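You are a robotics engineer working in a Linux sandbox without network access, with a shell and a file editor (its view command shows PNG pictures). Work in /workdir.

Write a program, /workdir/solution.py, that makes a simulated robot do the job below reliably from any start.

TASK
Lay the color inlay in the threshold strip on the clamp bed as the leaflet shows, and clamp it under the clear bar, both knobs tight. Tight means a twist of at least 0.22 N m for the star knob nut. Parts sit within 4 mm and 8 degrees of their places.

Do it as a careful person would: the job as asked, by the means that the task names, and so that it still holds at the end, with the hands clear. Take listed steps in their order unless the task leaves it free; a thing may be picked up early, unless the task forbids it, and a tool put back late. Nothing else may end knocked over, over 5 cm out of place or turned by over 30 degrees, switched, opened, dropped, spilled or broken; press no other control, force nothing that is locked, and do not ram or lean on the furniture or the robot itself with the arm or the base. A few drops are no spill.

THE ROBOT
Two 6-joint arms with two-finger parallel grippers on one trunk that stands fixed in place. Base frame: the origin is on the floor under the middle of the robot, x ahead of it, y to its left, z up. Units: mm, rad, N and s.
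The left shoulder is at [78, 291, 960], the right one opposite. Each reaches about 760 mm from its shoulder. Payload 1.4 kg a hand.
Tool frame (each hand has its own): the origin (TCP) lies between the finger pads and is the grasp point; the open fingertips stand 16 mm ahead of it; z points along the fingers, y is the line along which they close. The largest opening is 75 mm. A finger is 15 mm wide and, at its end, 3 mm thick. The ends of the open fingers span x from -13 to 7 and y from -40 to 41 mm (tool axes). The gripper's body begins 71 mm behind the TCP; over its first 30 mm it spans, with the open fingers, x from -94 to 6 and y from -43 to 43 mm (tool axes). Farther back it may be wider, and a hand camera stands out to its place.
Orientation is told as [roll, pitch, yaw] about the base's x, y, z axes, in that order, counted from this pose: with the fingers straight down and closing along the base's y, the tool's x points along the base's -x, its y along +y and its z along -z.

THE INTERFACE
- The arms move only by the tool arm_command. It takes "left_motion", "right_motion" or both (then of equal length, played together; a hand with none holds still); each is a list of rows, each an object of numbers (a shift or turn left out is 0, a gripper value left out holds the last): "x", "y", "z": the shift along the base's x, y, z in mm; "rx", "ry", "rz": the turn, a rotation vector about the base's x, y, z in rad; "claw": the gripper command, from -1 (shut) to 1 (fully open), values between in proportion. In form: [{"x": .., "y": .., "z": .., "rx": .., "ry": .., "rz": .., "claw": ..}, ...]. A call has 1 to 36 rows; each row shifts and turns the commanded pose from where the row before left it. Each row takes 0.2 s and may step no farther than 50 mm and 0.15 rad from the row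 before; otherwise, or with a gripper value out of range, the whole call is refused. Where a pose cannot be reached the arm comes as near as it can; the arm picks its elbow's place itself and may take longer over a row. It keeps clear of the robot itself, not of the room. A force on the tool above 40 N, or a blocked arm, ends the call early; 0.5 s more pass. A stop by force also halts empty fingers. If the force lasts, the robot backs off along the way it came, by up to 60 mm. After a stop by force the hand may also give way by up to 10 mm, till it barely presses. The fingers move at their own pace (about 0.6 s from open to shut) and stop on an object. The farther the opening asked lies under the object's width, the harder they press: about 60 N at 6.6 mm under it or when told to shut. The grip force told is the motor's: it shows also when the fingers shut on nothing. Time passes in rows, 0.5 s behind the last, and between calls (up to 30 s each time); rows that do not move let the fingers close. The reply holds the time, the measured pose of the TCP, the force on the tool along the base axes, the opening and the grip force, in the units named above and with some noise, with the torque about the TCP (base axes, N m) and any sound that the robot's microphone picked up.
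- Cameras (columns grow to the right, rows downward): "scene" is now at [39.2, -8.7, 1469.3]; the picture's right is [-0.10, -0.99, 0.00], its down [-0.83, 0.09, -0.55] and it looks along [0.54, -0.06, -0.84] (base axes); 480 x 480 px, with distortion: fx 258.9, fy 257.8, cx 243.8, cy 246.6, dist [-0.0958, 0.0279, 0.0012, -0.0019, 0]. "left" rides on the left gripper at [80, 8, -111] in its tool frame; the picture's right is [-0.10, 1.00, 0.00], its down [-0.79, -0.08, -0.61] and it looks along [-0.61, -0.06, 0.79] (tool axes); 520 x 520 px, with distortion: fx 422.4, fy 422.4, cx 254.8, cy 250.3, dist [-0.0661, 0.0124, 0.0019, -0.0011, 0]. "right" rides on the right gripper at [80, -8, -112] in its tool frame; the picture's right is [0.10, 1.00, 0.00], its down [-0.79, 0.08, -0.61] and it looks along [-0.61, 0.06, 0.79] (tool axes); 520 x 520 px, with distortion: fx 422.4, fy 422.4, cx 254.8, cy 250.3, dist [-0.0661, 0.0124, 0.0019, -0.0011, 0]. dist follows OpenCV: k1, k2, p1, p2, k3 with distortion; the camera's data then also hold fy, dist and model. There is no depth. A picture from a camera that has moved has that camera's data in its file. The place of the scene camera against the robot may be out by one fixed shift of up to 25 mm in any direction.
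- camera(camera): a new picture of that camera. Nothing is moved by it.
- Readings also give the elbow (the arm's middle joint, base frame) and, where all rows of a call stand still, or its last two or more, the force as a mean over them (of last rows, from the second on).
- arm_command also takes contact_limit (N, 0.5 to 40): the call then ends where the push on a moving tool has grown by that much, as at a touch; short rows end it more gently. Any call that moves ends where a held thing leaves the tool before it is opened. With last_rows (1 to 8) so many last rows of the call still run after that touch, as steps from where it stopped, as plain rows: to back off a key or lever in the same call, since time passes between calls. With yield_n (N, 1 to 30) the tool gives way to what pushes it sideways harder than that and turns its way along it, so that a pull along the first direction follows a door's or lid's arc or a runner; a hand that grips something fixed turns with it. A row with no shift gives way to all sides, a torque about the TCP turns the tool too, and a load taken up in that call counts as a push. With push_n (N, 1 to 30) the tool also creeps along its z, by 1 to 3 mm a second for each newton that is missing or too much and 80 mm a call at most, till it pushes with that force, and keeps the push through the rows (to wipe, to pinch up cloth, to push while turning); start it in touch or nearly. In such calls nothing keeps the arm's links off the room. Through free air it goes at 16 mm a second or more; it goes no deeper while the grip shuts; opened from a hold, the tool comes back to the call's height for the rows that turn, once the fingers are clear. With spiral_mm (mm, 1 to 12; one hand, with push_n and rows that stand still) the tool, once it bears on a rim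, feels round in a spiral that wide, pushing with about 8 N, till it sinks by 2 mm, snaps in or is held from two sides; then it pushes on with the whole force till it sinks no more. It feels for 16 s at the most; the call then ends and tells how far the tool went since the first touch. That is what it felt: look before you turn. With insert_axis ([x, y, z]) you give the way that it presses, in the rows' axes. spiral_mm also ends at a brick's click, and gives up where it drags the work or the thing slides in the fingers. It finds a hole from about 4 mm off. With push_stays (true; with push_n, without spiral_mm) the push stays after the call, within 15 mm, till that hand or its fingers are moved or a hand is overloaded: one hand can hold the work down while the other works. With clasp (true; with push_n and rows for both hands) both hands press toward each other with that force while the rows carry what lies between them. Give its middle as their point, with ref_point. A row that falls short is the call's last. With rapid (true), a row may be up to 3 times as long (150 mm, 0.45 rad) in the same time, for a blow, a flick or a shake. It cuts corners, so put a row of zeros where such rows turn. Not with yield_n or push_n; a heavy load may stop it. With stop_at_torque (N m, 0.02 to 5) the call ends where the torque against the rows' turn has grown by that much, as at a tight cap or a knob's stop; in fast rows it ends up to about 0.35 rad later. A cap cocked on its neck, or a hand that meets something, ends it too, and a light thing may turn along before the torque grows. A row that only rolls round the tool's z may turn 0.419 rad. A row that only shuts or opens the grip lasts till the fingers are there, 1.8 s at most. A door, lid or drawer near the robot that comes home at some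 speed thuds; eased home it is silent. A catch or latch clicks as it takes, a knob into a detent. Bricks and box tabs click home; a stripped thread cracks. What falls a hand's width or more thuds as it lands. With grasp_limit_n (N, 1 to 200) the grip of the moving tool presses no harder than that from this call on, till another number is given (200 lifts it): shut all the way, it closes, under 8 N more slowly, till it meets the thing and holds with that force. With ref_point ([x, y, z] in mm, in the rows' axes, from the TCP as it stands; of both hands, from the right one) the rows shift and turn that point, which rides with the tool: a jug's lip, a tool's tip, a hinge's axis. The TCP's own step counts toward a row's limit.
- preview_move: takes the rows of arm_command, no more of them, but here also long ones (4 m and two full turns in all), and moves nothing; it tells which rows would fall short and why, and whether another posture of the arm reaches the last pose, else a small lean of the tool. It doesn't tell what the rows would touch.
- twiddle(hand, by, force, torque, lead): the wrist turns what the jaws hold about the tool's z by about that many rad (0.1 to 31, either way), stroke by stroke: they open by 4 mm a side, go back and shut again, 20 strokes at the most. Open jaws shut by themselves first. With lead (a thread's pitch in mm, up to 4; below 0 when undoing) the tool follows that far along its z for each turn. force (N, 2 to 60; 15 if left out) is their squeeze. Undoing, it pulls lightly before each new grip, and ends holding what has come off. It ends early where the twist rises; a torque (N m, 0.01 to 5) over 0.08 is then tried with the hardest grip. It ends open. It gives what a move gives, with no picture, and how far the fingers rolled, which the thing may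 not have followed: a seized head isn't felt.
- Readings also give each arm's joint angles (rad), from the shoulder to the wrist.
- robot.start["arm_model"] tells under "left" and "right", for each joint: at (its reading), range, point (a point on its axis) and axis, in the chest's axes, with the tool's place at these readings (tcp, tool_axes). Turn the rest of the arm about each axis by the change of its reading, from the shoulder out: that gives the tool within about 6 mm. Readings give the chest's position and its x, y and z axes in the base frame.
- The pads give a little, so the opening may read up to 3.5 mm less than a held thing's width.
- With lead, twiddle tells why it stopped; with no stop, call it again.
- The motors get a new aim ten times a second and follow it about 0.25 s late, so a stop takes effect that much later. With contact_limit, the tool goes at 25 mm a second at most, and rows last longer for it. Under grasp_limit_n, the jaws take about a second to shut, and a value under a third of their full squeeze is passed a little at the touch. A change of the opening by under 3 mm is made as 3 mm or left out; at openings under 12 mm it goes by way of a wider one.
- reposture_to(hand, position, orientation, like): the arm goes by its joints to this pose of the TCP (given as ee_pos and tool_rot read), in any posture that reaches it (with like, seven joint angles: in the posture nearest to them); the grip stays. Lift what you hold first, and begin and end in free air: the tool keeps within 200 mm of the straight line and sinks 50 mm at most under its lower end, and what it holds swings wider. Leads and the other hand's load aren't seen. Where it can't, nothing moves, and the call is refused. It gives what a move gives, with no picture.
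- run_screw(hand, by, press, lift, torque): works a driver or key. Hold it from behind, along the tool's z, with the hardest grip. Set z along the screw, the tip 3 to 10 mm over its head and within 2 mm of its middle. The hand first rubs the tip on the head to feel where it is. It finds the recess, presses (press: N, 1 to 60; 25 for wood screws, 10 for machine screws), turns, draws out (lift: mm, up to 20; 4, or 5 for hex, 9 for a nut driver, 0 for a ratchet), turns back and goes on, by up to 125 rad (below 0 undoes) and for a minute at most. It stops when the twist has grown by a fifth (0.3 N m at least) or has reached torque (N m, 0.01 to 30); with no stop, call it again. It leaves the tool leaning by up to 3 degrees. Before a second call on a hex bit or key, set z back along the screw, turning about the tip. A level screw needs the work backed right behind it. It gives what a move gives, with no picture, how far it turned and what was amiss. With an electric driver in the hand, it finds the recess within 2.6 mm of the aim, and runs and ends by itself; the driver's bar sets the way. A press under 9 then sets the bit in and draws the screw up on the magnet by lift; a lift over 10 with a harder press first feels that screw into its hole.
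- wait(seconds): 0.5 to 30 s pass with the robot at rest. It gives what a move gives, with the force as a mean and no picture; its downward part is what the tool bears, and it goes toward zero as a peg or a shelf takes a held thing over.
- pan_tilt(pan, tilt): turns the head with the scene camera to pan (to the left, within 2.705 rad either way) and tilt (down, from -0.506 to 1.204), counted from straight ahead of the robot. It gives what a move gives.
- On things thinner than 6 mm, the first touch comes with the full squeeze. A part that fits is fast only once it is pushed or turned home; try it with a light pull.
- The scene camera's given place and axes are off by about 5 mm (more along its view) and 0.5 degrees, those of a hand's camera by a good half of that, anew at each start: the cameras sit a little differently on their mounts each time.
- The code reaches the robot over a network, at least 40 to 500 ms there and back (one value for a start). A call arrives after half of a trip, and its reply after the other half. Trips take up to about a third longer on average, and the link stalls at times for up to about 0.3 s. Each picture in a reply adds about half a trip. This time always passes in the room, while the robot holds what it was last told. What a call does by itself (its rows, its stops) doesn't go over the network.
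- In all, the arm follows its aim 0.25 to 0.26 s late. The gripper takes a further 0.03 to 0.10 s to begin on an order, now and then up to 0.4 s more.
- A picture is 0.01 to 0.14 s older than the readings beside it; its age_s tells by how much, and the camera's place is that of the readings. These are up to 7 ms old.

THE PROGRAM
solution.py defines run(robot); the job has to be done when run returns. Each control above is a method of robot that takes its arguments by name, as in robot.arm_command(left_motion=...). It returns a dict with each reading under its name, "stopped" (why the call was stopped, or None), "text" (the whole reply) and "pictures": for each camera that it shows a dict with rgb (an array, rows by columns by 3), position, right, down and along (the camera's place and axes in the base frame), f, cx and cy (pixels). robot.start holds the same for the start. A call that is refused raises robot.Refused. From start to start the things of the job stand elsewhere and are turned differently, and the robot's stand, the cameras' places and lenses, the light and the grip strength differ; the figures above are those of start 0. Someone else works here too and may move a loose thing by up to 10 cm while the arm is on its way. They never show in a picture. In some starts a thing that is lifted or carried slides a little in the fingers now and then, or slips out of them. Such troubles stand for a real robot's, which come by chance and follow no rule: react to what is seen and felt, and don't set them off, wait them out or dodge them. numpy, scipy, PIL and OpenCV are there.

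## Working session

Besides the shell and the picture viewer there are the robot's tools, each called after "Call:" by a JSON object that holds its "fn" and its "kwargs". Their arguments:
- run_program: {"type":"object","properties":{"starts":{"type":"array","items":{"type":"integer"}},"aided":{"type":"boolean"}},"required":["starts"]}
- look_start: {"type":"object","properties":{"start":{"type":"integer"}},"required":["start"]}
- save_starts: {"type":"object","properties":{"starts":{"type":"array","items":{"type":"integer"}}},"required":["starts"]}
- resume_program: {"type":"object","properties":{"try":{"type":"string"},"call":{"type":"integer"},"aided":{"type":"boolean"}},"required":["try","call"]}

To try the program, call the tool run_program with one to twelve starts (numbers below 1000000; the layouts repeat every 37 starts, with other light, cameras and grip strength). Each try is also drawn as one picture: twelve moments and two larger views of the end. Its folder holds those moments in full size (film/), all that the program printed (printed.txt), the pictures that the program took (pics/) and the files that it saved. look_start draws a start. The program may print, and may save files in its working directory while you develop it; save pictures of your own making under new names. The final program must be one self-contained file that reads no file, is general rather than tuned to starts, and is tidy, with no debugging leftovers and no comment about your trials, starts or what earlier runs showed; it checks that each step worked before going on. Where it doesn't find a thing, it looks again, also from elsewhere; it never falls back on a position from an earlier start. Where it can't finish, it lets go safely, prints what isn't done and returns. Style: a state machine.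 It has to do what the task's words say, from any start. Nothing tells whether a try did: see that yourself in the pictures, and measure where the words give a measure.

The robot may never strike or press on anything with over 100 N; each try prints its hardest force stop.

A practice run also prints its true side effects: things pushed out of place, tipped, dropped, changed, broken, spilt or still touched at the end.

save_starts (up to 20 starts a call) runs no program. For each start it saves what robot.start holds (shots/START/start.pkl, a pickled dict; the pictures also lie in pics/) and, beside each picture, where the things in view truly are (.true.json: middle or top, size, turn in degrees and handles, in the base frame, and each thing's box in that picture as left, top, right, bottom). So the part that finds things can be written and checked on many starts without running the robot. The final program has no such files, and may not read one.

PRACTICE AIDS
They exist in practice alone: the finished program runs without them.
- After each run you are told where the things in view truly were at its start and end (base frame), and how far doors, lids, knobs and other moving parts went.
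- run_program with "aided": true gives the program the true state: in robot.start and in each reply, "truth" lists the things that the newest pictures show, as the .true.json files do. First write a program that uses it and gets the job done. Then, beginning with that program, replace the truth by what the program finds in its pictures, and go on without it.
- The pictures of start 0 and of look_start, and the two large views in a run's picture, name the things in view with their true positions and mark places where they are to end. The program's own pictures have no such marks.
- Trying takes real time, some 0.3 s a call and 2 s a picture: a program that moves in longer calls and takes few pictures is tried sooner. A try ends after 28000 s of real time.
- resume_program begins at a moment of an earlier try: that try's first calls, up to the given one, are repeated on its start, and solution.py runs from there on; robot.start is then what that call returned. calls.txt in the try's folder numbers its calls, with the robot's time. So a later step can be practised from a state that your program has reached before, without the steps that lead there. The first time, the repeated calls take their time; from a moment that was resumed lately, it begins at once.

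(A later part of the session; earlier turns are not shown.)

```bash
cd /workdir && cat src/50_fit.py src/55_find.py
```

```text
# ----------------------------------------------------------------- fitting shapes to pictures

Fit = collections.namedtuple("Fit", "T information share count")


def spread(*sigmas):
    return np.diag(np.array(sigmas, float) ** 2)


def in_axes(R, doubt):
    return np.kron(np.eye(2), R) @ doubt @ np.kron(np.eye(2), R.T)


def narrowing(reach):
    return [*np.geomspace(reach, 2, 1 + int(math.log2(reach))), 2]


def fit_edges(views, T, outline, doubt, reaches, centre=None):
    """Moves a shape from pose T until its outline lies on the edges in the pictures.

    outline(view, eye, reach) yields (points, tangents, outward directions, likeness) in the shape's
    frame. doubt is the covariance of the pose about centre. The share of the fit is the part of
    the outline in sight that found its edge.
    """
    centre, prior = T if centre is None else centre, np.linalg.inv(doubt)
    information, share, count = np.zeros((6, 6)), 0.0, 0
    for reach in reaches:
        matches, expected = [], 0
        for view in views:
            eye = apply(inverse(T), view.T[:3, 3])
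            for points, tangents, out, likeness in outline(view, eye, reach):
                points, lines, strength = find_edges(view, T, points, tangents, out, reach, likeness)
                expected += len(points)
                matches.append((view.T, points[strength > 6], lines[strength > 6]))
        if sum(len(points) for _, points, _ in matches) < 6:
            return Fit(T, np.zeros((6, 6)), 0.0, 0)
        for _ in range(4):
            errors, slopes = [], []
            for camera, points, lines in matches:
                e, J = edge_errors(inverse(camera) @ T, points, lines)
                errors.append(e)
                slopes.append(J @ np.kron(np.eye(2), camera[:3, :3].T))
            e, J = np.concatenate(errors), np.vstack(slopes)
            w = 1 / (1 + (e / max(0.6, reach / 3)) ** 2) / max(1.8, reach / 3) ** 2
            information = J.T @ (J * w[:, None])
            T = nudged(T, -np.linalg.solve(information + prior, J.T @ (w * e) + prior @ offset(T, centre)))
        count = int((abs(e) < 1.2).sum())
        share = count / expected
    return Fit(T, information, share, count)


DIRECTIONS = np.stack([np.cos(degrees(0, 345, 15)), np.sin(degrees(0, 345, 15))])


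def extent(points):
    """How far a cloud of picture points reaches in each direction."""
    return (points @ DIRECTIONS).max(axis=-2)


class Blob:
    """A patch of one colour, by its extent on the camera's undistorted picture plane."""

    def __init__(self, view, mask):
        contour = max(cv2.findContours(mask, cv2.RETR_EXTERNAL, cv2.CHAIN_APPROX_NONE)[0], key=len)
        self.view, self.mask, self.area = view, mask, int(mask.sum())
        rim = contour[:, 0].astype(float)
        reach = view.rays(rim)[:, :2] @ DIRECTIONS * view.focal[0]
        self.extent = reach.max(axis=0) + 0.4
        self.whole = view.is_free(rim[reach.argmax(axis=0)] + 3 * DIRECTIONS.T, 1)
        self.middle = np.argwhere(mask).mean(axis=0)[::-1]

    def errors(self, corners, T):
        """By how many pixels the shape at T oversteps the patch; where that is cut off, only falling short counts."""
        local = apply(inverse(self.view.T) @ T, corners)
        over = extent(local[..., :2] / np.maximum(local[..., 2:], 10)) * self.view.focal[0] - self.extent
        return np.where(self.whole, over, np.minimum(over, 0))

    def fit(self, corners, T, doubt):
        root = np.linalg.cholesky(doubt)

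        def residuals(z):
            return np.r_[self.errors(corners, nudged(T, root @ z)) / 1.5, z]

        best = least_squares(residuals, np.zeros(6), loss="soft_l1", max_nfev=25)
        return nudged(T, root @ best.x), best.cost


def blobs(view, mask, smallest):
    mask = cv2.morphologyEx(mask.astype(np.uint8) & view.free, cv2.MORPH_OPEN, np.ones((3, 3), np.uint8))
    count, labels, stats, _ = cv2.connectedComponentsWithStats(mask, connectivity=4)
    found = [Blob(view, (labels == k).astype(np.uint8)) for k in range(1, count) if stats[k, 4] >= smallest]
    return sorted(found, key=lambda blob: -blob.area)


def finger_outline(opening):
    shares = np.linspace(0.15, 0.85, 12)
    edges = [(*FINGER_OUTER[:2], (0, 1, 0), shares), (*FINGER_OUTER[1:], (0, 1, 0), shares),
             (*FINGER_INNER, (0, -1, 0), shares), (*FINGER_TIP, (0, 0, 1), (0.4, 0.6))]
    points = np.vstack([between(a, b, s) for a, b, _, s in edges])
    tangents = np.vstack([np.tile(unit(b - a), (len(s), 1)) for a, b, _, s in edges])
    out = np.vstack([np.tile(o, (len(s), 1)) for _, _, o, s in edges])

    def darker_inside(inside, outside):
        return np.clip((outside.sum(-1) - inside.sum(-1)) / 150, 0, 1) * (inside.max(-1) < 110)

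    parts = [np.vstack(both_fingers(a, w)) for a, w in ((points, opening), (tangents, 0), (out, 0))]
    return lambda view, eye, reach: [(*parts, darker_inside)]


def find_mount(arm, picture):
    """Where the camera sits on the hand, from where it sees the open fingers."""
    view = View(picture, np.eye(4))
    doubt = spread(3, 3, 3, 0.002, 0.002, 0.002)
    fit = fit_edges([view], inverse(arm.told_mount), finger_outline(arm.opening), doubt, (22, 14, 8, 4, 3))
    return inverse(fit.T), fit.share


def hide_fingers(view, arm):
    covered = np.zeros_like(view.free)
    finger = np.vstack([FINGER_TIP, FINGER_OUTER, [(6, 32, -70), (-60, 2, -60)], FINGER_INNER[::-1]])
    for corners in both_fingers(finger, arm.opening):
        cv2.fillPoly(covered, [np.int32(view.pixels(apply(inverse(arm.mount), corners)))], 1)
    covered[372:] = 1
    view.free = 1 - cv2.dilate(covered, np.ones((9, 9), np.uint8))


# ----------------------------------------------------------------- finding loose parts

BOARD_LOW, BOARD_HIGH = np.array([-175.0, -400.0]), np.array([135.0, 400.0])
ROOM_LOW, ROOM_HIGH = np.array([-225.0, -540.0]), np.array([245.0, 540.0])
BARE_WOOD = np.array([(x, y, 0) for x in range(-170, 131, 10) for y in range(-395, 396, 10) if abs(x) > 65 or abs(y) > 190])
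TURNS = degrees(0, 337.5, 22.5)
SHIFTS = np.array([(u, v) for u in range(-14, 15) for v in range(-14, 15) if (u + v) % 2 == 0 and math.hypot(u, v) < 14.5])
MAP_CELL = 3.0


def off_board(points):
    """How far points lie outside the board's outline, below zero inside."""
    return np.maximum(BOARD_LOW - points[..., :2], points[..., :2] - BOARD_HIGH).max(axis=-1)


def nearest_edge(point):
    """The way out over the edge of the board that is nearest to the point."""
    k = np.argmax(np.r_[BOARD_LOW - point[:2], point[:2] - BOARD_HIGH])
    return np.eye(3)[k % 2] * (1 if k > 1 else -1)


def unrest(kind, T):
    """By how many mm a pose fails to be one of rest on the board, on the table or leaning from one to the other."""
    cloud = apply(T, kind.rim)
    outside, z = off_board(cloud), cloud[..., 2]
    to_board = np.where(z < 0, np.maximum(outside, z), np.hypot(np.maximum(outside, 0), z)).min(axis=-1)
    to_table = z.min(axis=-1) - TABLE
    level = (T[..., None, 2, :3] * kind.rests[:, 2]).sum(-1).max(axis=-1) > 0.9995
    overhang = np.maximum(off_board(T[..., :3, 3] + T[..., :3, :3] @ kind.middle), 0)
    lying = np.minimum(np.hypot(to_board, overhang), np.hypot(to_table, np.minimum(to_board, 0)))
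    return np.where(level, lying, np.hypot(to_board, to_table))


def lyings(kind, point, rests, yaws, tips):
    """Poses in which the kind might rest with its middle over the point."""
    outside = off_board(point)
    near = kind.radius + 12
    ways = [(0, 0.0)] * int(outside < near) + [(0, TABLE)] * int(outside > -near)
    ways += [(tip, TABLE) for tip in tips if abs(outside) < near]
    rest, yaw, way = grid(rests, yaws, range(len(ways)))
    tip, level = np.array(ways)[way].T
    R = rot_exp(np.outer(tip, np.cross(UP, nearest_edge(point)))) @ rot_z(yaw) @ kind.rests[rest]
    p = point - R @ kind.middle
    p[:, 2] = level - (R[:, 2] @ kind.corners.T).min(axis=1)
    return pose(p, R), rest


class Patch:
    """Part of a picture at about a pixel a mm, with a map of the edges that face each way."""

    HALF = 50

    def __init__(self, view, kind, pixel):
        self.view, self.kind, self.pixel = view, kind, pixel
        self.ray = unit(view.T[:3, :3] @ view.rays([pixel])[0])
        self.scale = view.focal[0] / np.linalg.norm(view.on_level([pixel], 6)[0] - view.T[:3, 3])
        steps = np.arange(-self.HALF, self.HALF + 1.0)
        at = pixel + self.scale * np.stack(np.meshgrid(steps, steps), axis=-1)
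        colours = view.sample(at, cv2.GaussianBlur(view.image, (0, 0), 0.6 * self.scale))
        self.free = view.is_free(at)
        self.like = kind.likeness(colours, view.wood).astype(np.float32)
        down, right = np.gradient(hues(colours) * (2, 2, 1), axis=(0, 1))
        self.maps = []
        for c, s in zip(np.cos(TURNS), np.sin(TURNS)):
            across, along = (np.linalg.norm(a * right + b * down, axis=-1) for a, b in ((c, s), (-s, c)))
            inside = np.roll(self.like, (round(2.6 * s), round(2.6 * c)), axis=(0, 1))
            edge = across - 0.7 * along
            edge = np.clip(1.35 * edge / np.maximum(cv2.dilate(edge, np.ones((3, 3))), 0.13), 0, 1)
            self.maps.append(np.where(self.free, edge * inside, 0.45))
        self.maps = np.array(self.maps, np.float32)

    def aimed(self, T, rest, shifts):
        """The poses slid level so that their crowns show at the shifts from the patch's centre."""
        crown = apply(T, self.kind.crowns[rest][:, None])[:, 0]
        return shifted(T, self.view.on_level(self.pixel + self.scale * shifts, crown[:, 2]) - crown)

    def scores(self, T, shifts):
        """For each pose and shift: the worth of the outline that is found, and its share of the whole."""
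        points, tangents, a, b, lengths = (np.vstack([getattr(solid, name) for solid in self.kind.edged])
                                           for name in ("points", "tangents", "face_a", "face_b", "lengths"))
        sight, up = -self.ray @ T[:, :3, :3], T[:, 2, :3]
        seen_a, seen_b = sight @ a.T > 0.1, sight @ b.T > 0.1
        at, ahead, out = ((self.view.project(apply(T, p)) - self.pixel) / self.scale
                          for p in (points, points + tangents, points + a + b))
        along = ahead - at
        weight = (seen_a | seen_b) * np.linalg.norm(along, axis=-1) * lengths[:, 0] / 4
        weight *= np.where(np.minimum(up @ a.T, up @ b.T) < -0.7, 0.4, 1)
        weight *= np.where(seen_a & seen_b, np.clip(abs(up @ (a - b).T), 0.3, 1) ** 2, 1)
        if self.kind is KNOB:
            hub_end = (self.view.project(T[:, None, :3, 3]) - self.pixel) / self.scale
            weight *= (np.linalg.norm(at - hub_end, axis=-1) > HUB_RADIUS + 5) | (sight[:, 2:] > 0)
        across = along[..., ::-1] * (1, -1)
        across *= np.sign((across * (out - at)).sum(-1, keepdims=True))
        turn = np.rint(np.arctan2(across[..., 1], across[..., 0]) / TURNS[1]).astype(int) % len(TURNS)
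        size, room = 2 * self.HALF + 1, self.HALF - abs(shifts).max()
        u, v = np.moveaxis(np.clip(np.rint(at), -room, room).astype(int) + self.HALF, -1, 0)
        cells = ((turn * size + v) * size + u)[..., None] + shifts @ (1, size)
        found = (weight[:, None].astype(np.float32) @ self.maps.ravel()[cells])[:, 0]
        whole = weight.sum(axis=1, keepdims=True)
        return found - 0.45 * whole, found / (whole + 1e-6)


def thing_outline(kind, T=None, covers=()):
    """The outline for fit_edges of a loose part, less what the covers hide of it near pose T."""

    def outline(view, eye, reach):
        def alike(inside, outside):
            return kind.likeness(inside, view.wood)

        def tinted(inside, outside):
            return logistic(60 * (view.tint(inside) - view.tint(outside) - 0.03))

        for solid in kind.edged:
            points, tangents, out, _ = edge_points(solid, eye, creases=kind not in (BAR, KNOB) and reach < 5)
            keep = unhidden(points, eye, [(s, np.eye(4)) for s in kind.solids if s is not solid], 0.0, 1.0)
            keep &= unhidden(points, eye, [(s, inverse(T) @ place) for s, place in covers], 1.5, 3.5)
            yield points[keep], tangents[keep], out[keep], alike if kind.colour else tinted

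    return outline


def best_fit(views, kind, starts, doubt, covers, reach):
    """Fits a thing from each starting pose, searching near and far, and keeps the fit that finds most of its outline."""
    fits = [fit_edges(views, T, thing_outline(kind, T, covers), doubt, reaches)
            for T in starts for reaches in ((3, 2, 2), narrowing(reach))]
    return max(fits, key=lambda fit: fit.count * fit.share)


def unhidden(points, eye, covers, margin, lift):
    """Which points eye can see past the covers, once they are lifted a little toward it."""
    keep = np.ones(len(points), bool)
    lifted = points + lift * unit(eye - points)
    for solid, T in covers:
        back = inverse(T)
        keep &= ~solid.hides(apply(back, eye), apply(back, lifted), margin)
    return keep


def resting_doubt(kind, T, reach=3.0):
    """How far off a resting pose may be: little in height and tilt unless it leans."""
    tips = np.full(2, 0.003)
    if (kind.rests[:, 2] @ T[2, :3]).max() < 0.9995:
        tips = 0.5 / kind.radius + 0.025 * abs(np.cross(UP, nearest_edge(T[:3, 3]))[:2])
    return spread(reach, reach, 0.3 + 10 * tips.max(), *tips, reach / kind.radius)


def match(view, kind, pixel):
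    """The best resting pose of a small part near a pixel: its worth, the share of its outline found, the pose."""
    patch, point = Patch(view, kind, pixel), view.on_level([pixel], 6)[0]
    best = (-math.inf, 0.0, None)
    for rests, yaws in (([0], np.arange(0, kind.period, 0.1)), (range(1, len(kind.rests)), degrees(0, 352.5, 7.5))):
        T, rest = lyings(kind, point, rests, yaws, degrees(14, 46, 4))
        T = patch.aimed(T, rest, np.zeros((len(T), 2)))
        misses = unrest(kind, T)
        likely = misses < max(4.5, misses.min() + 1)
        T, rest = T[likely], rest[likely]
        worth = patch.scores(T, SHIFTS)[0]
        T = patch.aimed(T, rest, SHIFTS[worth.argmax(axis=1)])
        worth = worth.max(axis=1) - np.maximum(unrest(kind, T) - 0.5, 0)
        for _ in range(4):
            k = worth.argmax()
            worth[(T[:, :3, :3] * T[k, :3, :3]).sum(axis=(1, 2)) > 2.9] -= 1.0
            worth[k] = -math.inf
            fitted = fit_edges([view], T[k], thing_outline(kind), resting_doubt(kind, T[k]), (3, 2, 2)).T
            value, share = (float(a[0, 0]) for a in patch.scores(fitted[None], np.zeros((1, 2), int)))
            value -= max(unrest(kind, fitted) - 0.5, 0) + 1.5 * (rest[k] > 0)
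            if kind is KNOB and abs(fitted[2, 2]) > 0.7:
                end = view.project(apply(fitted, lathe([(6, KNOB_HEIGHT * (fitted[2, 2] > 0))])))
                value -= 6 * abs(kind.likeness(view.sample(end[None]), view.wood).mean() - (fitted[2, 2] > 0))
            best = max(best, (value, share, fitted), key=lambda found: found[0])
        if best[1] > 0.8 and off_board(point) < -10:
            break
    return best


class Relief:
    """The heights of the bed, of what is laid on it and of the board round it, on a grid of millimetres."""

    LOW, SIZE = np.array([-130, -250]), (260, 500)

    def __init__(self, bodies):
        self.heights = np.zeros(self.SIZE, np.float32)
        for corners in sorted((apply(T, solid.corners) + solid.fillet * UP for solid, T in bodies), key=lambda c: c[:, 2].max()):
            outline = cv2.convexHull(np.int32(16 * (corners[:, :2] - self.LOW)[:, ::-1]))
            cv2.fillConvexPoly(self.heights, outline, float(corners[:, 2].max()), shift=4)
        self.heights = cv2.erode(self.heights, np.ones((3, 3)))

    def above(self, points):
        cells = np.clip(np.rint(points[..., :2] - self.LOW).astype(int), 0, np.subtract(self.SIZE, 1))
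        return points[..., 2] - self.heights[cells[..., 0], cells[..., 1]]

    def landed(self, points, T, eye):
        """The poses moved along the sight from the eye, to where the points first touch."""
        sight = unit(T[:, :3, 3] - eye)
        T = shifted(T, sight * (75 - T[:, 2:3, 3]) / sight[:, 2:])
        cloud, way = apply(T, points), np.zeros((len(T), 1))
        for _ in range(40):
            way += np.clip(self.above(cloud + (way * sight)[:, None]).min(axis=1, keepdims=True), -0.5, 2.5)
        return shifted(T, way * sight)


def match_perched(view, kind, pixel, relief, covers):
    """Like match, for a small part that lies on the bed or leans on it."""
    patch, eye, fits = Patch(view, kind, pixel), view.T[:3, 3], []
    tips = np.radians([(0, 0, 0), *(tip * np.array(axis) for tip in (-40, -25, -10, 10, 25, 40) for axis in ((1, 0, 0), (0, 1, 0)))])
    for rests in ([0], range(1, len(kind.rests))):
        rest, yaw, tip = grid(rests, degrees(0, 352.5, 7.5), range(len(tips)))
        T = pose(30 * UP, rot_exp(tips[tip]) @ rot_z(yaw) @ kind.rests[rest])
        T = relief.landed(kind.surface, patch.aimed(T, rest, np.zeros((len(T), 2))), eye)
        worth = patch.scores(T, SHIFTS)[0]
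        T = relief.landed(kind.surface, patch.aimed(T, rest, SHIFTS[worth.argmax(axis=1)]), eye)
        for k in np.argsort(-worth.max(axis=1))[:8]:
            fitted = T[k]
            for _ in range(2):
                fitted = fit_edges([view], fitted, thing_outline(kind, fitted, covers), spread(3, 3, 0.5, 0.04, 0.04, 0.1), (3, 2, 2)).T
                fitted = relief.landed(kind.rim, fitted[None], eye)[0]
            value, share = (float(a[0, 0]) for a in patch.scores(fitted[None], np.zeros((1, 2), int)))
            fits.append((value - 1.5 * (rest[k] > 0) - 0.1 * fitted[2, :] @ (*kind.middle, 1) + 3, share, fitted))
    return max(fits, key=lambda found: found[0])


def seeds(view):
    """Even patches of the parts' colours, of about a part's size: pairs of colour and middle pixel."""
    smooth = hues(cv2.GaussianBlur(view.image, (0, 0), 1.0)) - view.wood
    names = list(HUES)
    label = np.argmin([(((smooth - HUES[name]) * HUE_WEIGHTS) ** 2).sum(-1) for name in names], axis=0)
    even = np.linalg.norm(np.gradient(smooth[..., 2]), axis=0) < 0.06
    masks = [(piece.colour, (label == names.index(piece.colour)) & even) for piece in PIECES]
    dark = (label == names.index("black")).astype(np.uint8) & view.free
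    hollows = np.zeros_like(dark)
    for contour in cv2.findContours(cv2.morphologyEx(dark, cv2.MORPH_OPEN, np.ones((2, 2), np.uint8)),
                                    cv2.RETR_EXTERNAL, cv2.CHAIN_APPROX_SIMPLE)[0]:
        if len(contour) > 8 and np.ptp(contour, axis=0).max() < 150:
            cv2.fillConvexPoly(hollows, cv2.convexHull(contour), 1)
    found = []
    for colour, mask in masks + [("black", hollows > dark)]:
        mask = cv2.morphologyEx(mask.astype(np.uint8) & view.free, cv2.MORPH_OPEN, np.ones((4, 4), np.uint8))
        _, _, stats, middles = cv2.connectedComponentsWithStats(mask, connectivity=4)
        for (_, _, width, height, area), pixel in zip(stats[1:], middles[1:]):
            point = view.on_level([pixel], 6)[0]
            size = np.linalg.norm(point - view.T[:3, 3]) / view.focal[0]
            inside = np.all(point[:2] > ROOM_LOW) and np.all(point[:2] < ROOM_HIGH)
            if inside and size < 1.25 and area * size ** 2 > 70 and max(width, height) * size < 70:
                found.append((-area, colour, pixel))
    return [(colour, pixel) for _, colour, pixel in sorted(found, key=lambda seed: seed[0])]


def slab_map(views, kind):
    """A map of the bench from above: above zero where the long part's colour shows, below where it does not."""
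    xs, ys = (np.arange(low, high, MAP_CELL) for low, high in zip(ROOM_LOW, ROOM_HIGH))
    cells = np.stack(np.meshgrid(xs, ys, 6.0, indexing="ij"), axis=-1)[:, :, 0]
    votes, weights = 0, 1e-3
    for view in views:
        pixels = view.project(cells)
        colours = view.sample(pixels, cv2.blur(view.image, (3, 3)))
        if kind is BAR:
            shows = abs(view.tint(colours) - 0.135) < 0.09
        else:
            hue = hues(colours) - view.wood
            shows = (np.linalg.norm((hue - HUES["white"])[..., :2], axis=-1) < 0.15) & (hue[..., 2] > 0.06)
            shows &= cells[..., 0] < BOARD_HIGH[0] + 60
        weight = view.is_free(pixels) * (400 / np.linalg.norm(cells - view.T[:3, 3], axis=-1)) ** 4
        votes, weights = votes + weight * (2.0 * shows - 1), weights + weight
    return (votes / weights).astype(np.float32)


def match_slab(views, kind, covers):
    """The resting pose of a long part that shows whole in the pictures taken together, or None."""
    chart, best = slab_map(views, kind), (0.0, None, None)
    sizes = [np.rint(np.add(kind.size[1::-1], rim) / MAP_CELL / 2).astype(int) * 2 + 1 for rim in (-8, 2, 20)]
    for yaw in degrees(0, 177.5, 2.5):
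        kernels = [np.zeros((129, 129), np.float32) for _ in sizes]
        for kernel, size in zip(kernels, sizes):
            corners = cv2.boxPoints(((64, 64), tuple(map(float, size - 1)), -math.degrees(yaw)))
            cv2.fillConvexPoly(kernel, np.int32(16 * corners), 1.0, shift=4)
        ring = kernels[2] - kernels[1]
        score = cv2.filter2D(chart, -1, kernels[0] / kernels[0].sum() - ring / ring.sum(), borderType=cv2.BORDER_CONSTANT)
        if score.max() > best[0]:
            best = (score.max(), yaw, ROOM_LOW + MAP_CELL * np.array(np.unravel_index(score.argmax(), score.shape)))
    log("slab", kind.name, best[0], best[1], best[2])  #dbg
    if best[0] < 0.9:
        return None
    return refit_slab(views, kind, pose([*best[2], 0], rot_z(best[1])), covers, 12, 0.4)


def refit_slab(views, kind, T, covers, reach, least_share):
    """Fits a long part near T in each way that it may rest there; None if it does not show there."""
    best = (least_share, None)
    for way in range(3):
        fitted = T
        for reaches in (narrowing(reach), (3, 2, 2)):
            poses = lyings(kind, apply(fitted, kind.middle), [0], [heading(fitted)], degrees(3, 45, 0.5))[0]
            poses = poses[np.where(poses[:, 2, 2] < 0.9995, 2, poses[:, 2, 3] < -1) == way]
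            if len(poses) == 0 or unrest(kind, poses).min() > 7:
                break
            fitted = poses[unrest(kind, poses).argmin()]
            fit = fit_edges(views, fitted, thing_outline(kind, fitted, covers), resting_doubt(kind, fitted, 6), reaches)
            fitted = fit.T
        else:
            log("  way", way, fit.share, fit.count, float(unrest(kind, fitted)), fitted[:3, 3], np.degrees(tilt(fitted)))  #dbg
            if fit.count > 30:
                best = max(best, (fit.share - 0.03 * unrest(kind, fitted), fitted), key=lambda found: found[0])
    if best[0] < 0.8 and clearance(T, kind.surface, [(BED_SIDES, np.eye(4))]) < 30:
        doubt = in_axes(T[:3, :3], spread(10, 6, 0.7, 0.1, 0.004, 0.03))
        fit = best_fit(views, kind, [T, *propped(kind, T, views[-1])], doubt, covers, reach)
        log("  propped", fit.share, fit.count, fit.T[:3, 3], np.degrees(tilt(fit.T)))  #dbg
        if fit.count > 30:
            best = max(best, (fit.share - 0.15, fit.T), key=lambda found: found[0])
    return best[1]


def propped(kind, T, view):
    """Poses of a long part that show much like T, with an end or a side up on the bed or on the inlay."""
    pixels = view.project(apply(T, kind.middle + np.outer((1, -1), (kind.size[0] / 2, 0, 0))))
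    ways = [(levels, 0) for levels in itertools.product((0, BED_TOP, 2 * BED_TOP), repeat=2) if any(levels)]
    for levels, roll in ways + [((BED_TOP / 2.3,) * 2, roll) for roll in (0.65, -0.65)]:
        a, b = view.on_level(pixels, np.add(levels, kind.middle[2]))
        x, y, z = unit(a - b)
        yield pose((a + b) / 2, rot_z(math.atan2(y, x)) @ rot_y(-math.asin(z)) @ rot_x(roll)) @ pose(-kind.middle)
```

```bash
cd /workdir && cat src/60_bench.py
```

```text
# ----------------------------------------------------------------- the bench

PARKED = np.array([-0.85, 0.08, 1.65, 1.35, math.pi / 2, -0.5])
FIRST_LOOKS = [((0, -20, 10), 430, 0, 0.3), ((0, -100, 10), 260, -1.2, 0.2), ((0, -100, 10), 250, 1.6, 0.5),
               ((-130, -40, 0), 380, 0, 0), ((130, -70, 0), 380, 0, 0.3), ((-110, -330, 0), 380, 0, 0),
               ((60, -330, 0), 380, 0, 0.1)]
SIGHT_LINE = unit([0.0, -0.28, 1.0])
TABLE_TOP = Solid(box(3000, 3000, -100, TABLE), 1e3)
LEAFLET = Solid([(x, y, z) for x, z in ((229, -60), (290, 280), (500, 280), (500, -60)) for y in (-330, 330)], 1e3)
TUB = Solid(np.add(box(240, 200, TABLE, 70), (175, 558, 0)), 1e3)
BED_SIDES = Solid(box(96, 344, -50, 50), 1e3)
STUD_ROOM = [Solid(np.add(box(12, 12, 0, STUD_TOP), (0, y, 0)), 1e3) for y in (STUD_PLACE, -STUD_PLACE)]
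FIXED = [(solid, np.eye(4)) for solid in (TABLE_TOP, LEAFLET, TUB, BOARD, BED, *STUD_ROOM)]


def finger_points(opening):
    points = []
    for z in (FINGER_LENGTH, 12, 6, 0, -7, -15, -25, -36, -47, -54, -70):
        far = np.interp(z, (-54, -47, -36, 12.4, FINGER_LENGTH), (-93, -70, -52, -7.5, -6.5))
        thick = np.interp(z, (-54, -12, 13, FINGER_LENGTH), (25, 7.6, 3.3, 2.6))
        points += [(x, y, z) for x in np.linspace(far, 6, int((6 - far) / 9) + 2) for y in (0, thick)]
    return np.vstack(both_fingers(points, opening))


def hand_points(arm, opening):
    """Points on the hand's surface, in the tool frame."""
    body = np.stack(grid(np.linspace(-94, 6, 10), np.linspace(-43, 43, 9), [-71]), axis=1)
    back = np.stack(grid([-95, -44, 7], [-43, 0, 43], [-95]), axis=1)
    wrist = np.stack(grid([-74, -44, -14], [-30, 0, 30], [-120, -145, -170, -200]), axis=1)
    camera = apply(arm.mount, np.stack(grid([-15, 0, 15], [-15, 0, 15], [2, -25]), axis=1))
    return np.vstack([finger_points(opening), body, back, wrist, camera, between((0, 0, -119), (60, 0, -119), (0, 0.5, 1))])


def clearance(poses, points, obstacles):
    """For each pose of a cloud of points, its least distance from the obstacles."""
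    cloud = apply(poses.reshape(-1, 4, 4), points)
    low, high = cloud.min(axis=(0, 1)) - 60, cloud.max(axis=(0, 1)) + 60
    least = np.full(len(cloud), 60.0)
    for solid, T in obstacles:
        corners = apply(T, solid.corners)
        if np.all(corners.max(axis=0) > low) and np.all(corners.min(axis=0) < high):
            planes = solid.planes @ inverse(T)
            gaps = (cloud @ planes[:, :3].T + planes[:, 3]).max(axis=2) - solid.fillet
            least = np.minimum(least, gaps.min(axis=1))
    return least.reshape(poses.shape[:-2])


def redness(colour):
    return np.log((colour[..., 0] + 4) / (colour[..., 1] + 4))


def warmth(colour):
    return np.log((colour[..., 0] + 4) / (colour[..., 2] + 4))


class Bench:
    """The board with its bed and loose things, as far as they are known, and the arms over it."""

    def __init__(self, robot):
        self.robot = robot
        self.arms = [Arm(robot, "left"), Arm(robot, "right")]
        self.things = [Thing(kind) for kind in (STRIP, *PIECES, *PIECES, BAR, KNOB, KNOB)]
        self.bed_redness, self.light = {}, {}

    def all_of(self, kind):
        return [thing for thing in self.things if thing.kind is kind]

    def bodies(self, without=()):
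        return [(solid, thing.T) for thing in self.things for solid in thing.kind.solids
                if thing.T is not None and thing not in without]

    def obstacles(self, without=()):
        return FIXED + self.bodies(without)

    def fixture_outline(self, camera):
        least_red = self.bed_redness[camera]

        def bed(inside, outside):
            red = redness(inside)
            return logistic(15 * (red - least_red)) * logistic(20 * (red - redness(outside) - 0.12))

        def board(inside, outside):
            return logistic(25 * (warmth(inside) - warmth(outside) - 0.12)) * logistic(15 * (least_red - redness(inside)))

        def outline(view, eye, reach):
            parts = [(BED, bed, 1.5), (BOARD, board, 3.0)]
            if reach < 5 and np.linalg.norm(eye) < 450:
                parts += [(solid, None, 1.5) for solid in PINS + STUDS]
            covers = self.covers()
            for solid, likeness, margin in parts:
                points, tangents, out, _ = edge_points(solid, eye)
                keep = view.is_free(view.project(points))
                others = [cover for cover in covers if cover[0] is not solid and (likeness or cover[0] is not BED)]
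                keep[keep] = unhidden(points[keep], eye, others, margin, margin + 2)
                yield points[keep], tangents[keep], out[keep], likeness

        return outline

    def search_bed(self, view, camera, T, doubt):
        """Finds the bed from afar as the red patch of the right shape."""
        red = redness(cv2.blur(view.image, (3, 3))) * (view.image[..., 0] > 60)
        found = []
        for least_red in (0.22, 0.28, 0.34, 0.40, 0.46, 0.52):
            for blob in blobs(view, red > least_red, 600)[:3]:
                start = T
                if camera == "scene":
                    start = pose(view.on_level([blob.middle], BOARD_HEIGHT)[0], T[:3, :3])
                rough, cost = blob.fit(BED.corners * 1.01, start, doubt)
                if cost < 60:
                    self.bed_redness[camera] = float(np.median(red[blob.mask > 0])) - 0.13
                    fit = fit_edges([view], rough, self.fixture_outline(camera), doubt, (6, 4, 2, 2), start)
                    found.append((fit.count, self.bed_redness[camera], fit))
        if not found or max(f[0] for f in found) < 80:
            return None
        _, self.bed_redness[camera], fit = max(found, key=lambda f: f[0])
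        return fit

    def find_bed(self):
        """Places the robot against the bench with the head's camera."""
        for head in (None, (0.0, 0.95), (0.35, 0.9), (-0.35, 0.9), (0.0, 0.7)):
            if head:
                self.robot.pan_tilt(pan=head[0], tilt=head[1])
            view = View(self.robot.camera(camera="scene")["pictures"]["scene"])
            record(view, "scene")  #dbg
            fit = self.search_bed(view, "scene", np.eye(4), spread(40, 40, 15, 0.012, 0.012, 0.15))
            if fit and fit.share > 0.65:
                log("bed", fit.T[:3, 3], np.degrees(heading(fit.T)), fit.share, fit.count, self.bed_redness)  #dbg
                place = pose([*fit.T[:2, 3], (fit.T[2, 3] + BOARD_HEIGHT) / 2], rot_z(heading(fit.T)))
                for arm in self.arms:
                    arm.model = Calibration(arm.side, inverse(place))
                return
        raise Setback("the clamp bed is not in sight")

    def survey(self):
        """Teaches each arm where it truly is, and finds the loose things."""
        for arm in self.arms:
            mount, share = find_mount(arm, self.robot.start["pictures"][arm.name])
            if share > 0.4:
                arm.mount = mount
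            start = arm.q
            arm.sweep(lambda shares: between(start, PARKED, shares))
        self.find_bed()
        views = []
        for arm in self.arms:
            for (x, y, z), away, yaw, slant in FIRST_LOOKS:
                view = self.look_at(arm, (x, y * arm.side, z), away, yaw * arm.side, slant)
                if view is not None:
                    self.notice(view)
                    views.append(view)
        for kind in (STRIP, BAR):
            self.all_of(kind)[0].T = match_slab([view for view in views if view.wood is not None], kind, self.covers())
        self.search(self.things, None, views, rounds=1)

    def look(self, arm):
        """A picture from the hand, its place pinned down by the bed and board where they show."""
        view = View(self.robot.camera(camera=arm.name)["pictures"][arm.name])
        arm.model.last_miss = np.eye(4)
        hide_fingers(view, arm)
        view.T = arm.tool @ arm.mount
        self.carry(arm)
        to_origin = np.eye(6)
        to_origin[:3, 3:] = np.cross(np.eye(3), arm.tool[:3, 3])
        doubt = 2 * to_origin @ arm.model.doubt(arm.q) @ to_origin.T
        if arm.name in self.bed_redness:
            fit = self.follow_bed(view, arm.name, doubt)
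        else:
            fit = self.search_bed(view, arm.name, np.eye(4), doubt)
        view.pinned = fit is not None and fit.count >= 25 and fit.share > 0.55
        before = arm.tool  #dbg
        if view.pinned:
            view.T = inverse(fit.T) @ view.T
            arm.model.learn(arm.q, view.T @ inverse(arm.mount), to_origin.T @ fit.information @ to_origin)
            self.carry(arm)
        self.weigh_light(view, arm.name)
        log("look", len(VIEWS), arm.name, fit and (round(fit.share, 2), fit.count), "at", arm.tool[:3, 3], "moved", show(offset(arm.tool, before)))  #dbg
        record(view, arm.name, arm)  #dbg
        return view

    def covers(self, without=()):
        return [(solid, np.eye(4)) for solid in (BED, *STUDS)] + self.bodies(without)

    def in_sight(self, view, points, without=()):
        seen = view.is_free(view.project(points))
        seen[seen] = unhidden(points[seen], view.T[:3, 3], self.covers(without), 2.0, 0.0)
        return seen

    def weigh_light(self, view, camera):
        """Takes the board's wood as the picture's measure of colour, or else that of the last picture."""
        pixels = view.project(BARE_WOOD[self.in_sight(view, BARE_WOOD)])
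        if len(pixels) > 25:
            wood = view.sample(pixels[None])[0]
            self.light[camera] = (np.median(hues(wood), axis=0), np.percentile(hues(wood) @ TINT, 30),
                                  0.94 * np.percentile(wood[:, 0], 95))
        view.wood, view.untinted, view.glare = self.light.get(camera, (None, 0.0, 255.0))

    def follow_bed(self, view, camera, doubt):
        """Finds the bed and the board near where the arm's model puts them."""
        point = view.on_level([(view.size[0] / 2, 150)], 0)[0]
        J = np.c_[np.eye(3), -np.cross(np.eye(3), point)]
        pixels = math.sqrt(np.trace(J @ doubt @ J.T)) * view.focal[0] / np.linalg.norm(point - view.T[:3, 3])
        fits = []
        for widen in (1, 2.5):
            reaches = narrowing(min(50, widen * max(10, 2 * pixels)))
            fits.append(fit_edges([view], np.eye(4), self.fixture_outline(camera), doubt * widen ** 2, reaches))
            if fits[0].share > 0.85:
                break
        return fits[-1] if fits[-1].share > fits[0].share + 0.04 else fits[0]

    @staticmethod
    def carry(arm):
        if arm.held:
            arm.held.T = arm.tool @ arm.in_hand

    def moving_points(self, arm, opening=None):
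        points = hand_points(arm, arm.opening if opening is None else opening)
        if arm.held:
            points = np.vstack([points, apply(arm.in_hand, arm.held.kind.surface)])
        return points

    @staticmethod
    def hull(arm, margin):
        """An obstacle round the arm, from its hand to its shoulder."""
        points = [*apply(arm.tool, hand_points(arm, arm.opening)), apply(arm.model.base, shoulder(arm.side))]
        return Solid(points, 1e3, fillet=margin), np.eye(4)

    def travel(self, arm, T, opening=None, step=42.0):
        """Goes to T through free air, by the joints, lifting the shoulder as far as things require."""
        start, end = arm.aim, arm.joints(T)
        points, obstacles = self.moving_points(arm), self.obstacles([arm.held]) + [self.hull(self.other(arm), 10)]

        def joints(shares, lift):
            q = between(start, end + arm.lag.sag * bool(arm.held), logistic(9 * (shares - 0.5)) * 1.0225 - 0.01125 if lift else shares)
            q[:, 1] -= lift * np.sin(math.pi * shares) ** 0.7
            return q

        shares, ways = np.linspace(0, 1, 25), []
        for lift in (0, 0.06, 0.12, 0.2, 0.3, 0.45):
            room = clearance(arm.model.tool(joints(shares, lift)), points, obstacles)
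            wanted = np.minimum(22, np.minimum(room[0] + 90 * shares, room[-1] + 90 * (1 - shares)) - 4)
            ways.append((min(0, (room - wanted).min()), -lift))
            if ways[-1][0] == 0:
                break
        lift = -max(ways)[1]
        arm.sweep(lambda shares: joints(np.clip(shares, 0, 1), lift), step, opening)
        self.carry(arm)

    def park(self, arm):
        if abs(arm.q - PARKED).max() > 0.1:
            self.travel(arm, arm.model.tool(PARKED))

    def use(self, arm):
        """Clears the bench of the other arm."""
        self.park(self.other(arm))

    def other(self, arm):
        return self.arms[arm is self.arms[0]]

    def vantage(self, arm, point, away, yaw=None, slant=0.0, busy=None):
        """A pose from which the hand's camera has the point in sight, clear of a busy hand; or None."""
        yaws, leans, ranges = grid(degrees(-180, 170, 10), degrees(-45, 30, 7.5), away * np.array([1, 1.2, 1.45]))
        R = attitude(yaws, leans)
        sight = R @ arm.mount[:3, :3] @ SIGHT_LINE
        eyes = point - ranges[:, None] * sight
        poses = pose(eyes - R @ arm.mount[:3, 3], R)
        q, usable = arm.model.joints(poses)
        cost = 2 * abs(np.arccos(-sight[:, 2]) - slant) + 3 * (ranges / away - 1)
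        cost += 0.25 * np.linalg.norm(q - arm.q, axis=1) if yaw is None else abs(wrap(yaws - yaw))
        points, obstacles = self.moving_points(arm), self.obstacles([arm.held])
        if busy:
            hand = apply(busy.tool, hand_points(busy, busy.opening)[len(finger_points(0)):])
            usable &= ~Solid(hand, 1e3).hides(point, eyes, 15)
            cost += 1.5 * abs(sight @ np.cross(UP, busy.tool[:3, 1]))
            obstacles.append(self.hull(busy, 45))
        for some in np.array_split(np.argsort(cost + 1e3 * ~usable)[:usable.sum()], 1 + usable.sum() // 40):
            if len(some) and len(clear := some[clearance(poses[some], points, obstacles) > 25]):
                return poses[clear[0]]
        return None

    def look_at(self, arm, point, away, yaw=None, slant=0.0):
        T = self.vantage(arm, np.array(point, float), away, yaw, slant)
        if T is None:
            return None
        self.use(arm)
        self.travel(arm, T)
        return self.look(arm)

    def notice(self, view, wanted=None):
        """Brings the small loose parts up to date with a picture; the wanted one is measured anew."""
        if view.wood is None:
            return
        spots = seeds(view)
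        loose = [thing for thing in self.things if not thing.kind.long and not thing.laid
                 and thing not in (arm.held for arm in self.arms)]

        def shows_at(thing, colour, pixel, within):
            return thing.kind.colour == colour and np.linalg.norm(view.on_level([pixel], thing.middle[2]) - thing.middle) < within

        for thing in loose:
            if thing.T is None:
                continue
            sight = view.T[:3, 3] - thing.middle
            plain = sight[2] > 0.6 * np.linalg.norm(sight) and self.shows_whole(view, thing.kind, thing.T, [thing])
            if thing is wanted or plain and not any(shows_at(thing, *spot, 30) for spot in spots):
                spots.append((thing.kind.colour, view.project(thing.middle + 5 * UP)))
                thing.forget()
        for colour, pixel in spots:
            missing = [thing for thing in loose if thing.T is None and thing.kind.colour == colour]
            if missing and not any(shows_at(thing, colour, pixel, 10) for thing in self.things if thing.T is not None):
                self.identify(view, pixel, missing)

    def identify(self, view, pixel, missing):
        """Sees whether one of the missing things shows at the pixel. Only one that has been moved can be on the bed."""
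        point, covers = view.on_level([pixel], 6)[0], self.covers()
        found = []
        for kind in dict.fromkeys(thing.kind for thing in missing):
            if self.in_sight(view, point[None])[0]:
                found.append((*match(view, kind, pixel), kind))
            by_bed = clearance(pose(view.on_level([pixel], 25)[0]), np.zeros((1, 3)), [(BED, np.eye(4))]) < 20
            if by_bed and any(thing.last_place is not None for thing in missing):
                relief = Relief([(BED, np.eye(4)), *self.bodies([thing for thing in self.things if not thing.laid])])
                found.append((*match_perched(view, kind, pixel, relief, covers), kind))
        worth, share, T, kind = max(found, key=lambda m: m[0], default=(0, 0, None, None))
        if worth > 5 and share > 0.62 and self.shows_whole(view, kind, T, self.things if T[2, 3] > 12 else ()):
            thing = min((thing for thing in missing if thing.kind is kind),
                        key=lambda thing: 150 if thing.last_place is None else np.linalg.norm(thing.last_place - point))
            thing.T = T
            log("  found", kind.name, worth, share, thing.middle, np.degrees(heading(T)), np.degrees(tilt(T)))  #dbg

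    def shows_whole(self, view, kind, T, without=()):
        near = np.linalg.norm(T[:3, 3] - view.T[:3, 3]) < 500
        return near and self.in_sight(view, apply(T, kind.surface), without).mean() > 0.9

    def search(self, things, near=None, views=(), rounds=3):
        """Looks over the bench, outward from near and from ever other sides, till the things are found."""
        views = list(views)
        xs, ys = grid(np.arange(-200, 221, 30), np.arange(-480, 481, 30))
        cells = np.c_[xs, ys, 0 * xs + 3.0]
        left_out = [(TUB, np.eye(4))] + [(BED, np.eye(4))] * (near is None)
        cells = cells[clearance(pose(cells), np.zeros((1, 3)), left_out) > 12]
        surround = np.array([(0, 0, 0), (22, 0, 0), (-22, 0, 0), (0, 22, 0), (0, -22, 0)])
        order = np.hypot(*((cells - (near if near is not None else (-20, 0, 0)))[:, :2] * (1, 0.6)).T)
        for away, slant, turn in ((400, 0.15, 0.0), (300, 0.45, 0.9), (260, 0.2, -0.9))[:rounds]:
            unseen, counted = np.ones(len(cells), bool), len(views) if turn else 0
            while True:
                for view in views[counted:]:
                    free = view.is_free(view.project(cells[:, None] + surround)).all(axis=1)
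                    unseen &= ~(free & (np.linalg.norm(cells - view.T[:3, 3], axis=1) < 1.2 * away))
                if len(views) > counted:
                    for thing in things:
                        if thing.T is None and thing.kind.long:
                            thing.T = match_slab([v for v in views[-8:] if v.wood is not None], thing.kind, self.covers())
                counted = len(views)
                if all(thing.T is not None for thing in things):
                    return
                if not unseen.any():
                    break
                first = np.argmin(order + 1e4 * ~unseen)
                group = unseen & (np.linalg.norm(cells - cells[first], axis=1) < 0.3 * away)
                unseen[first] = False
                point = cells[group].mean(axis=0)
                arm = self.nearest_arm(point)
                view = self.look_at(arm, point, away, turn * arm.side, slant)
                if view is not None:
                    self.notice(view)
                    views.append(view)

    def nearest_arm(self, point):
        return min(self.arms, key=lambda arm: np.linalg.norm(apply(arm.model.base, shoulder(arm.side)) - point))
```

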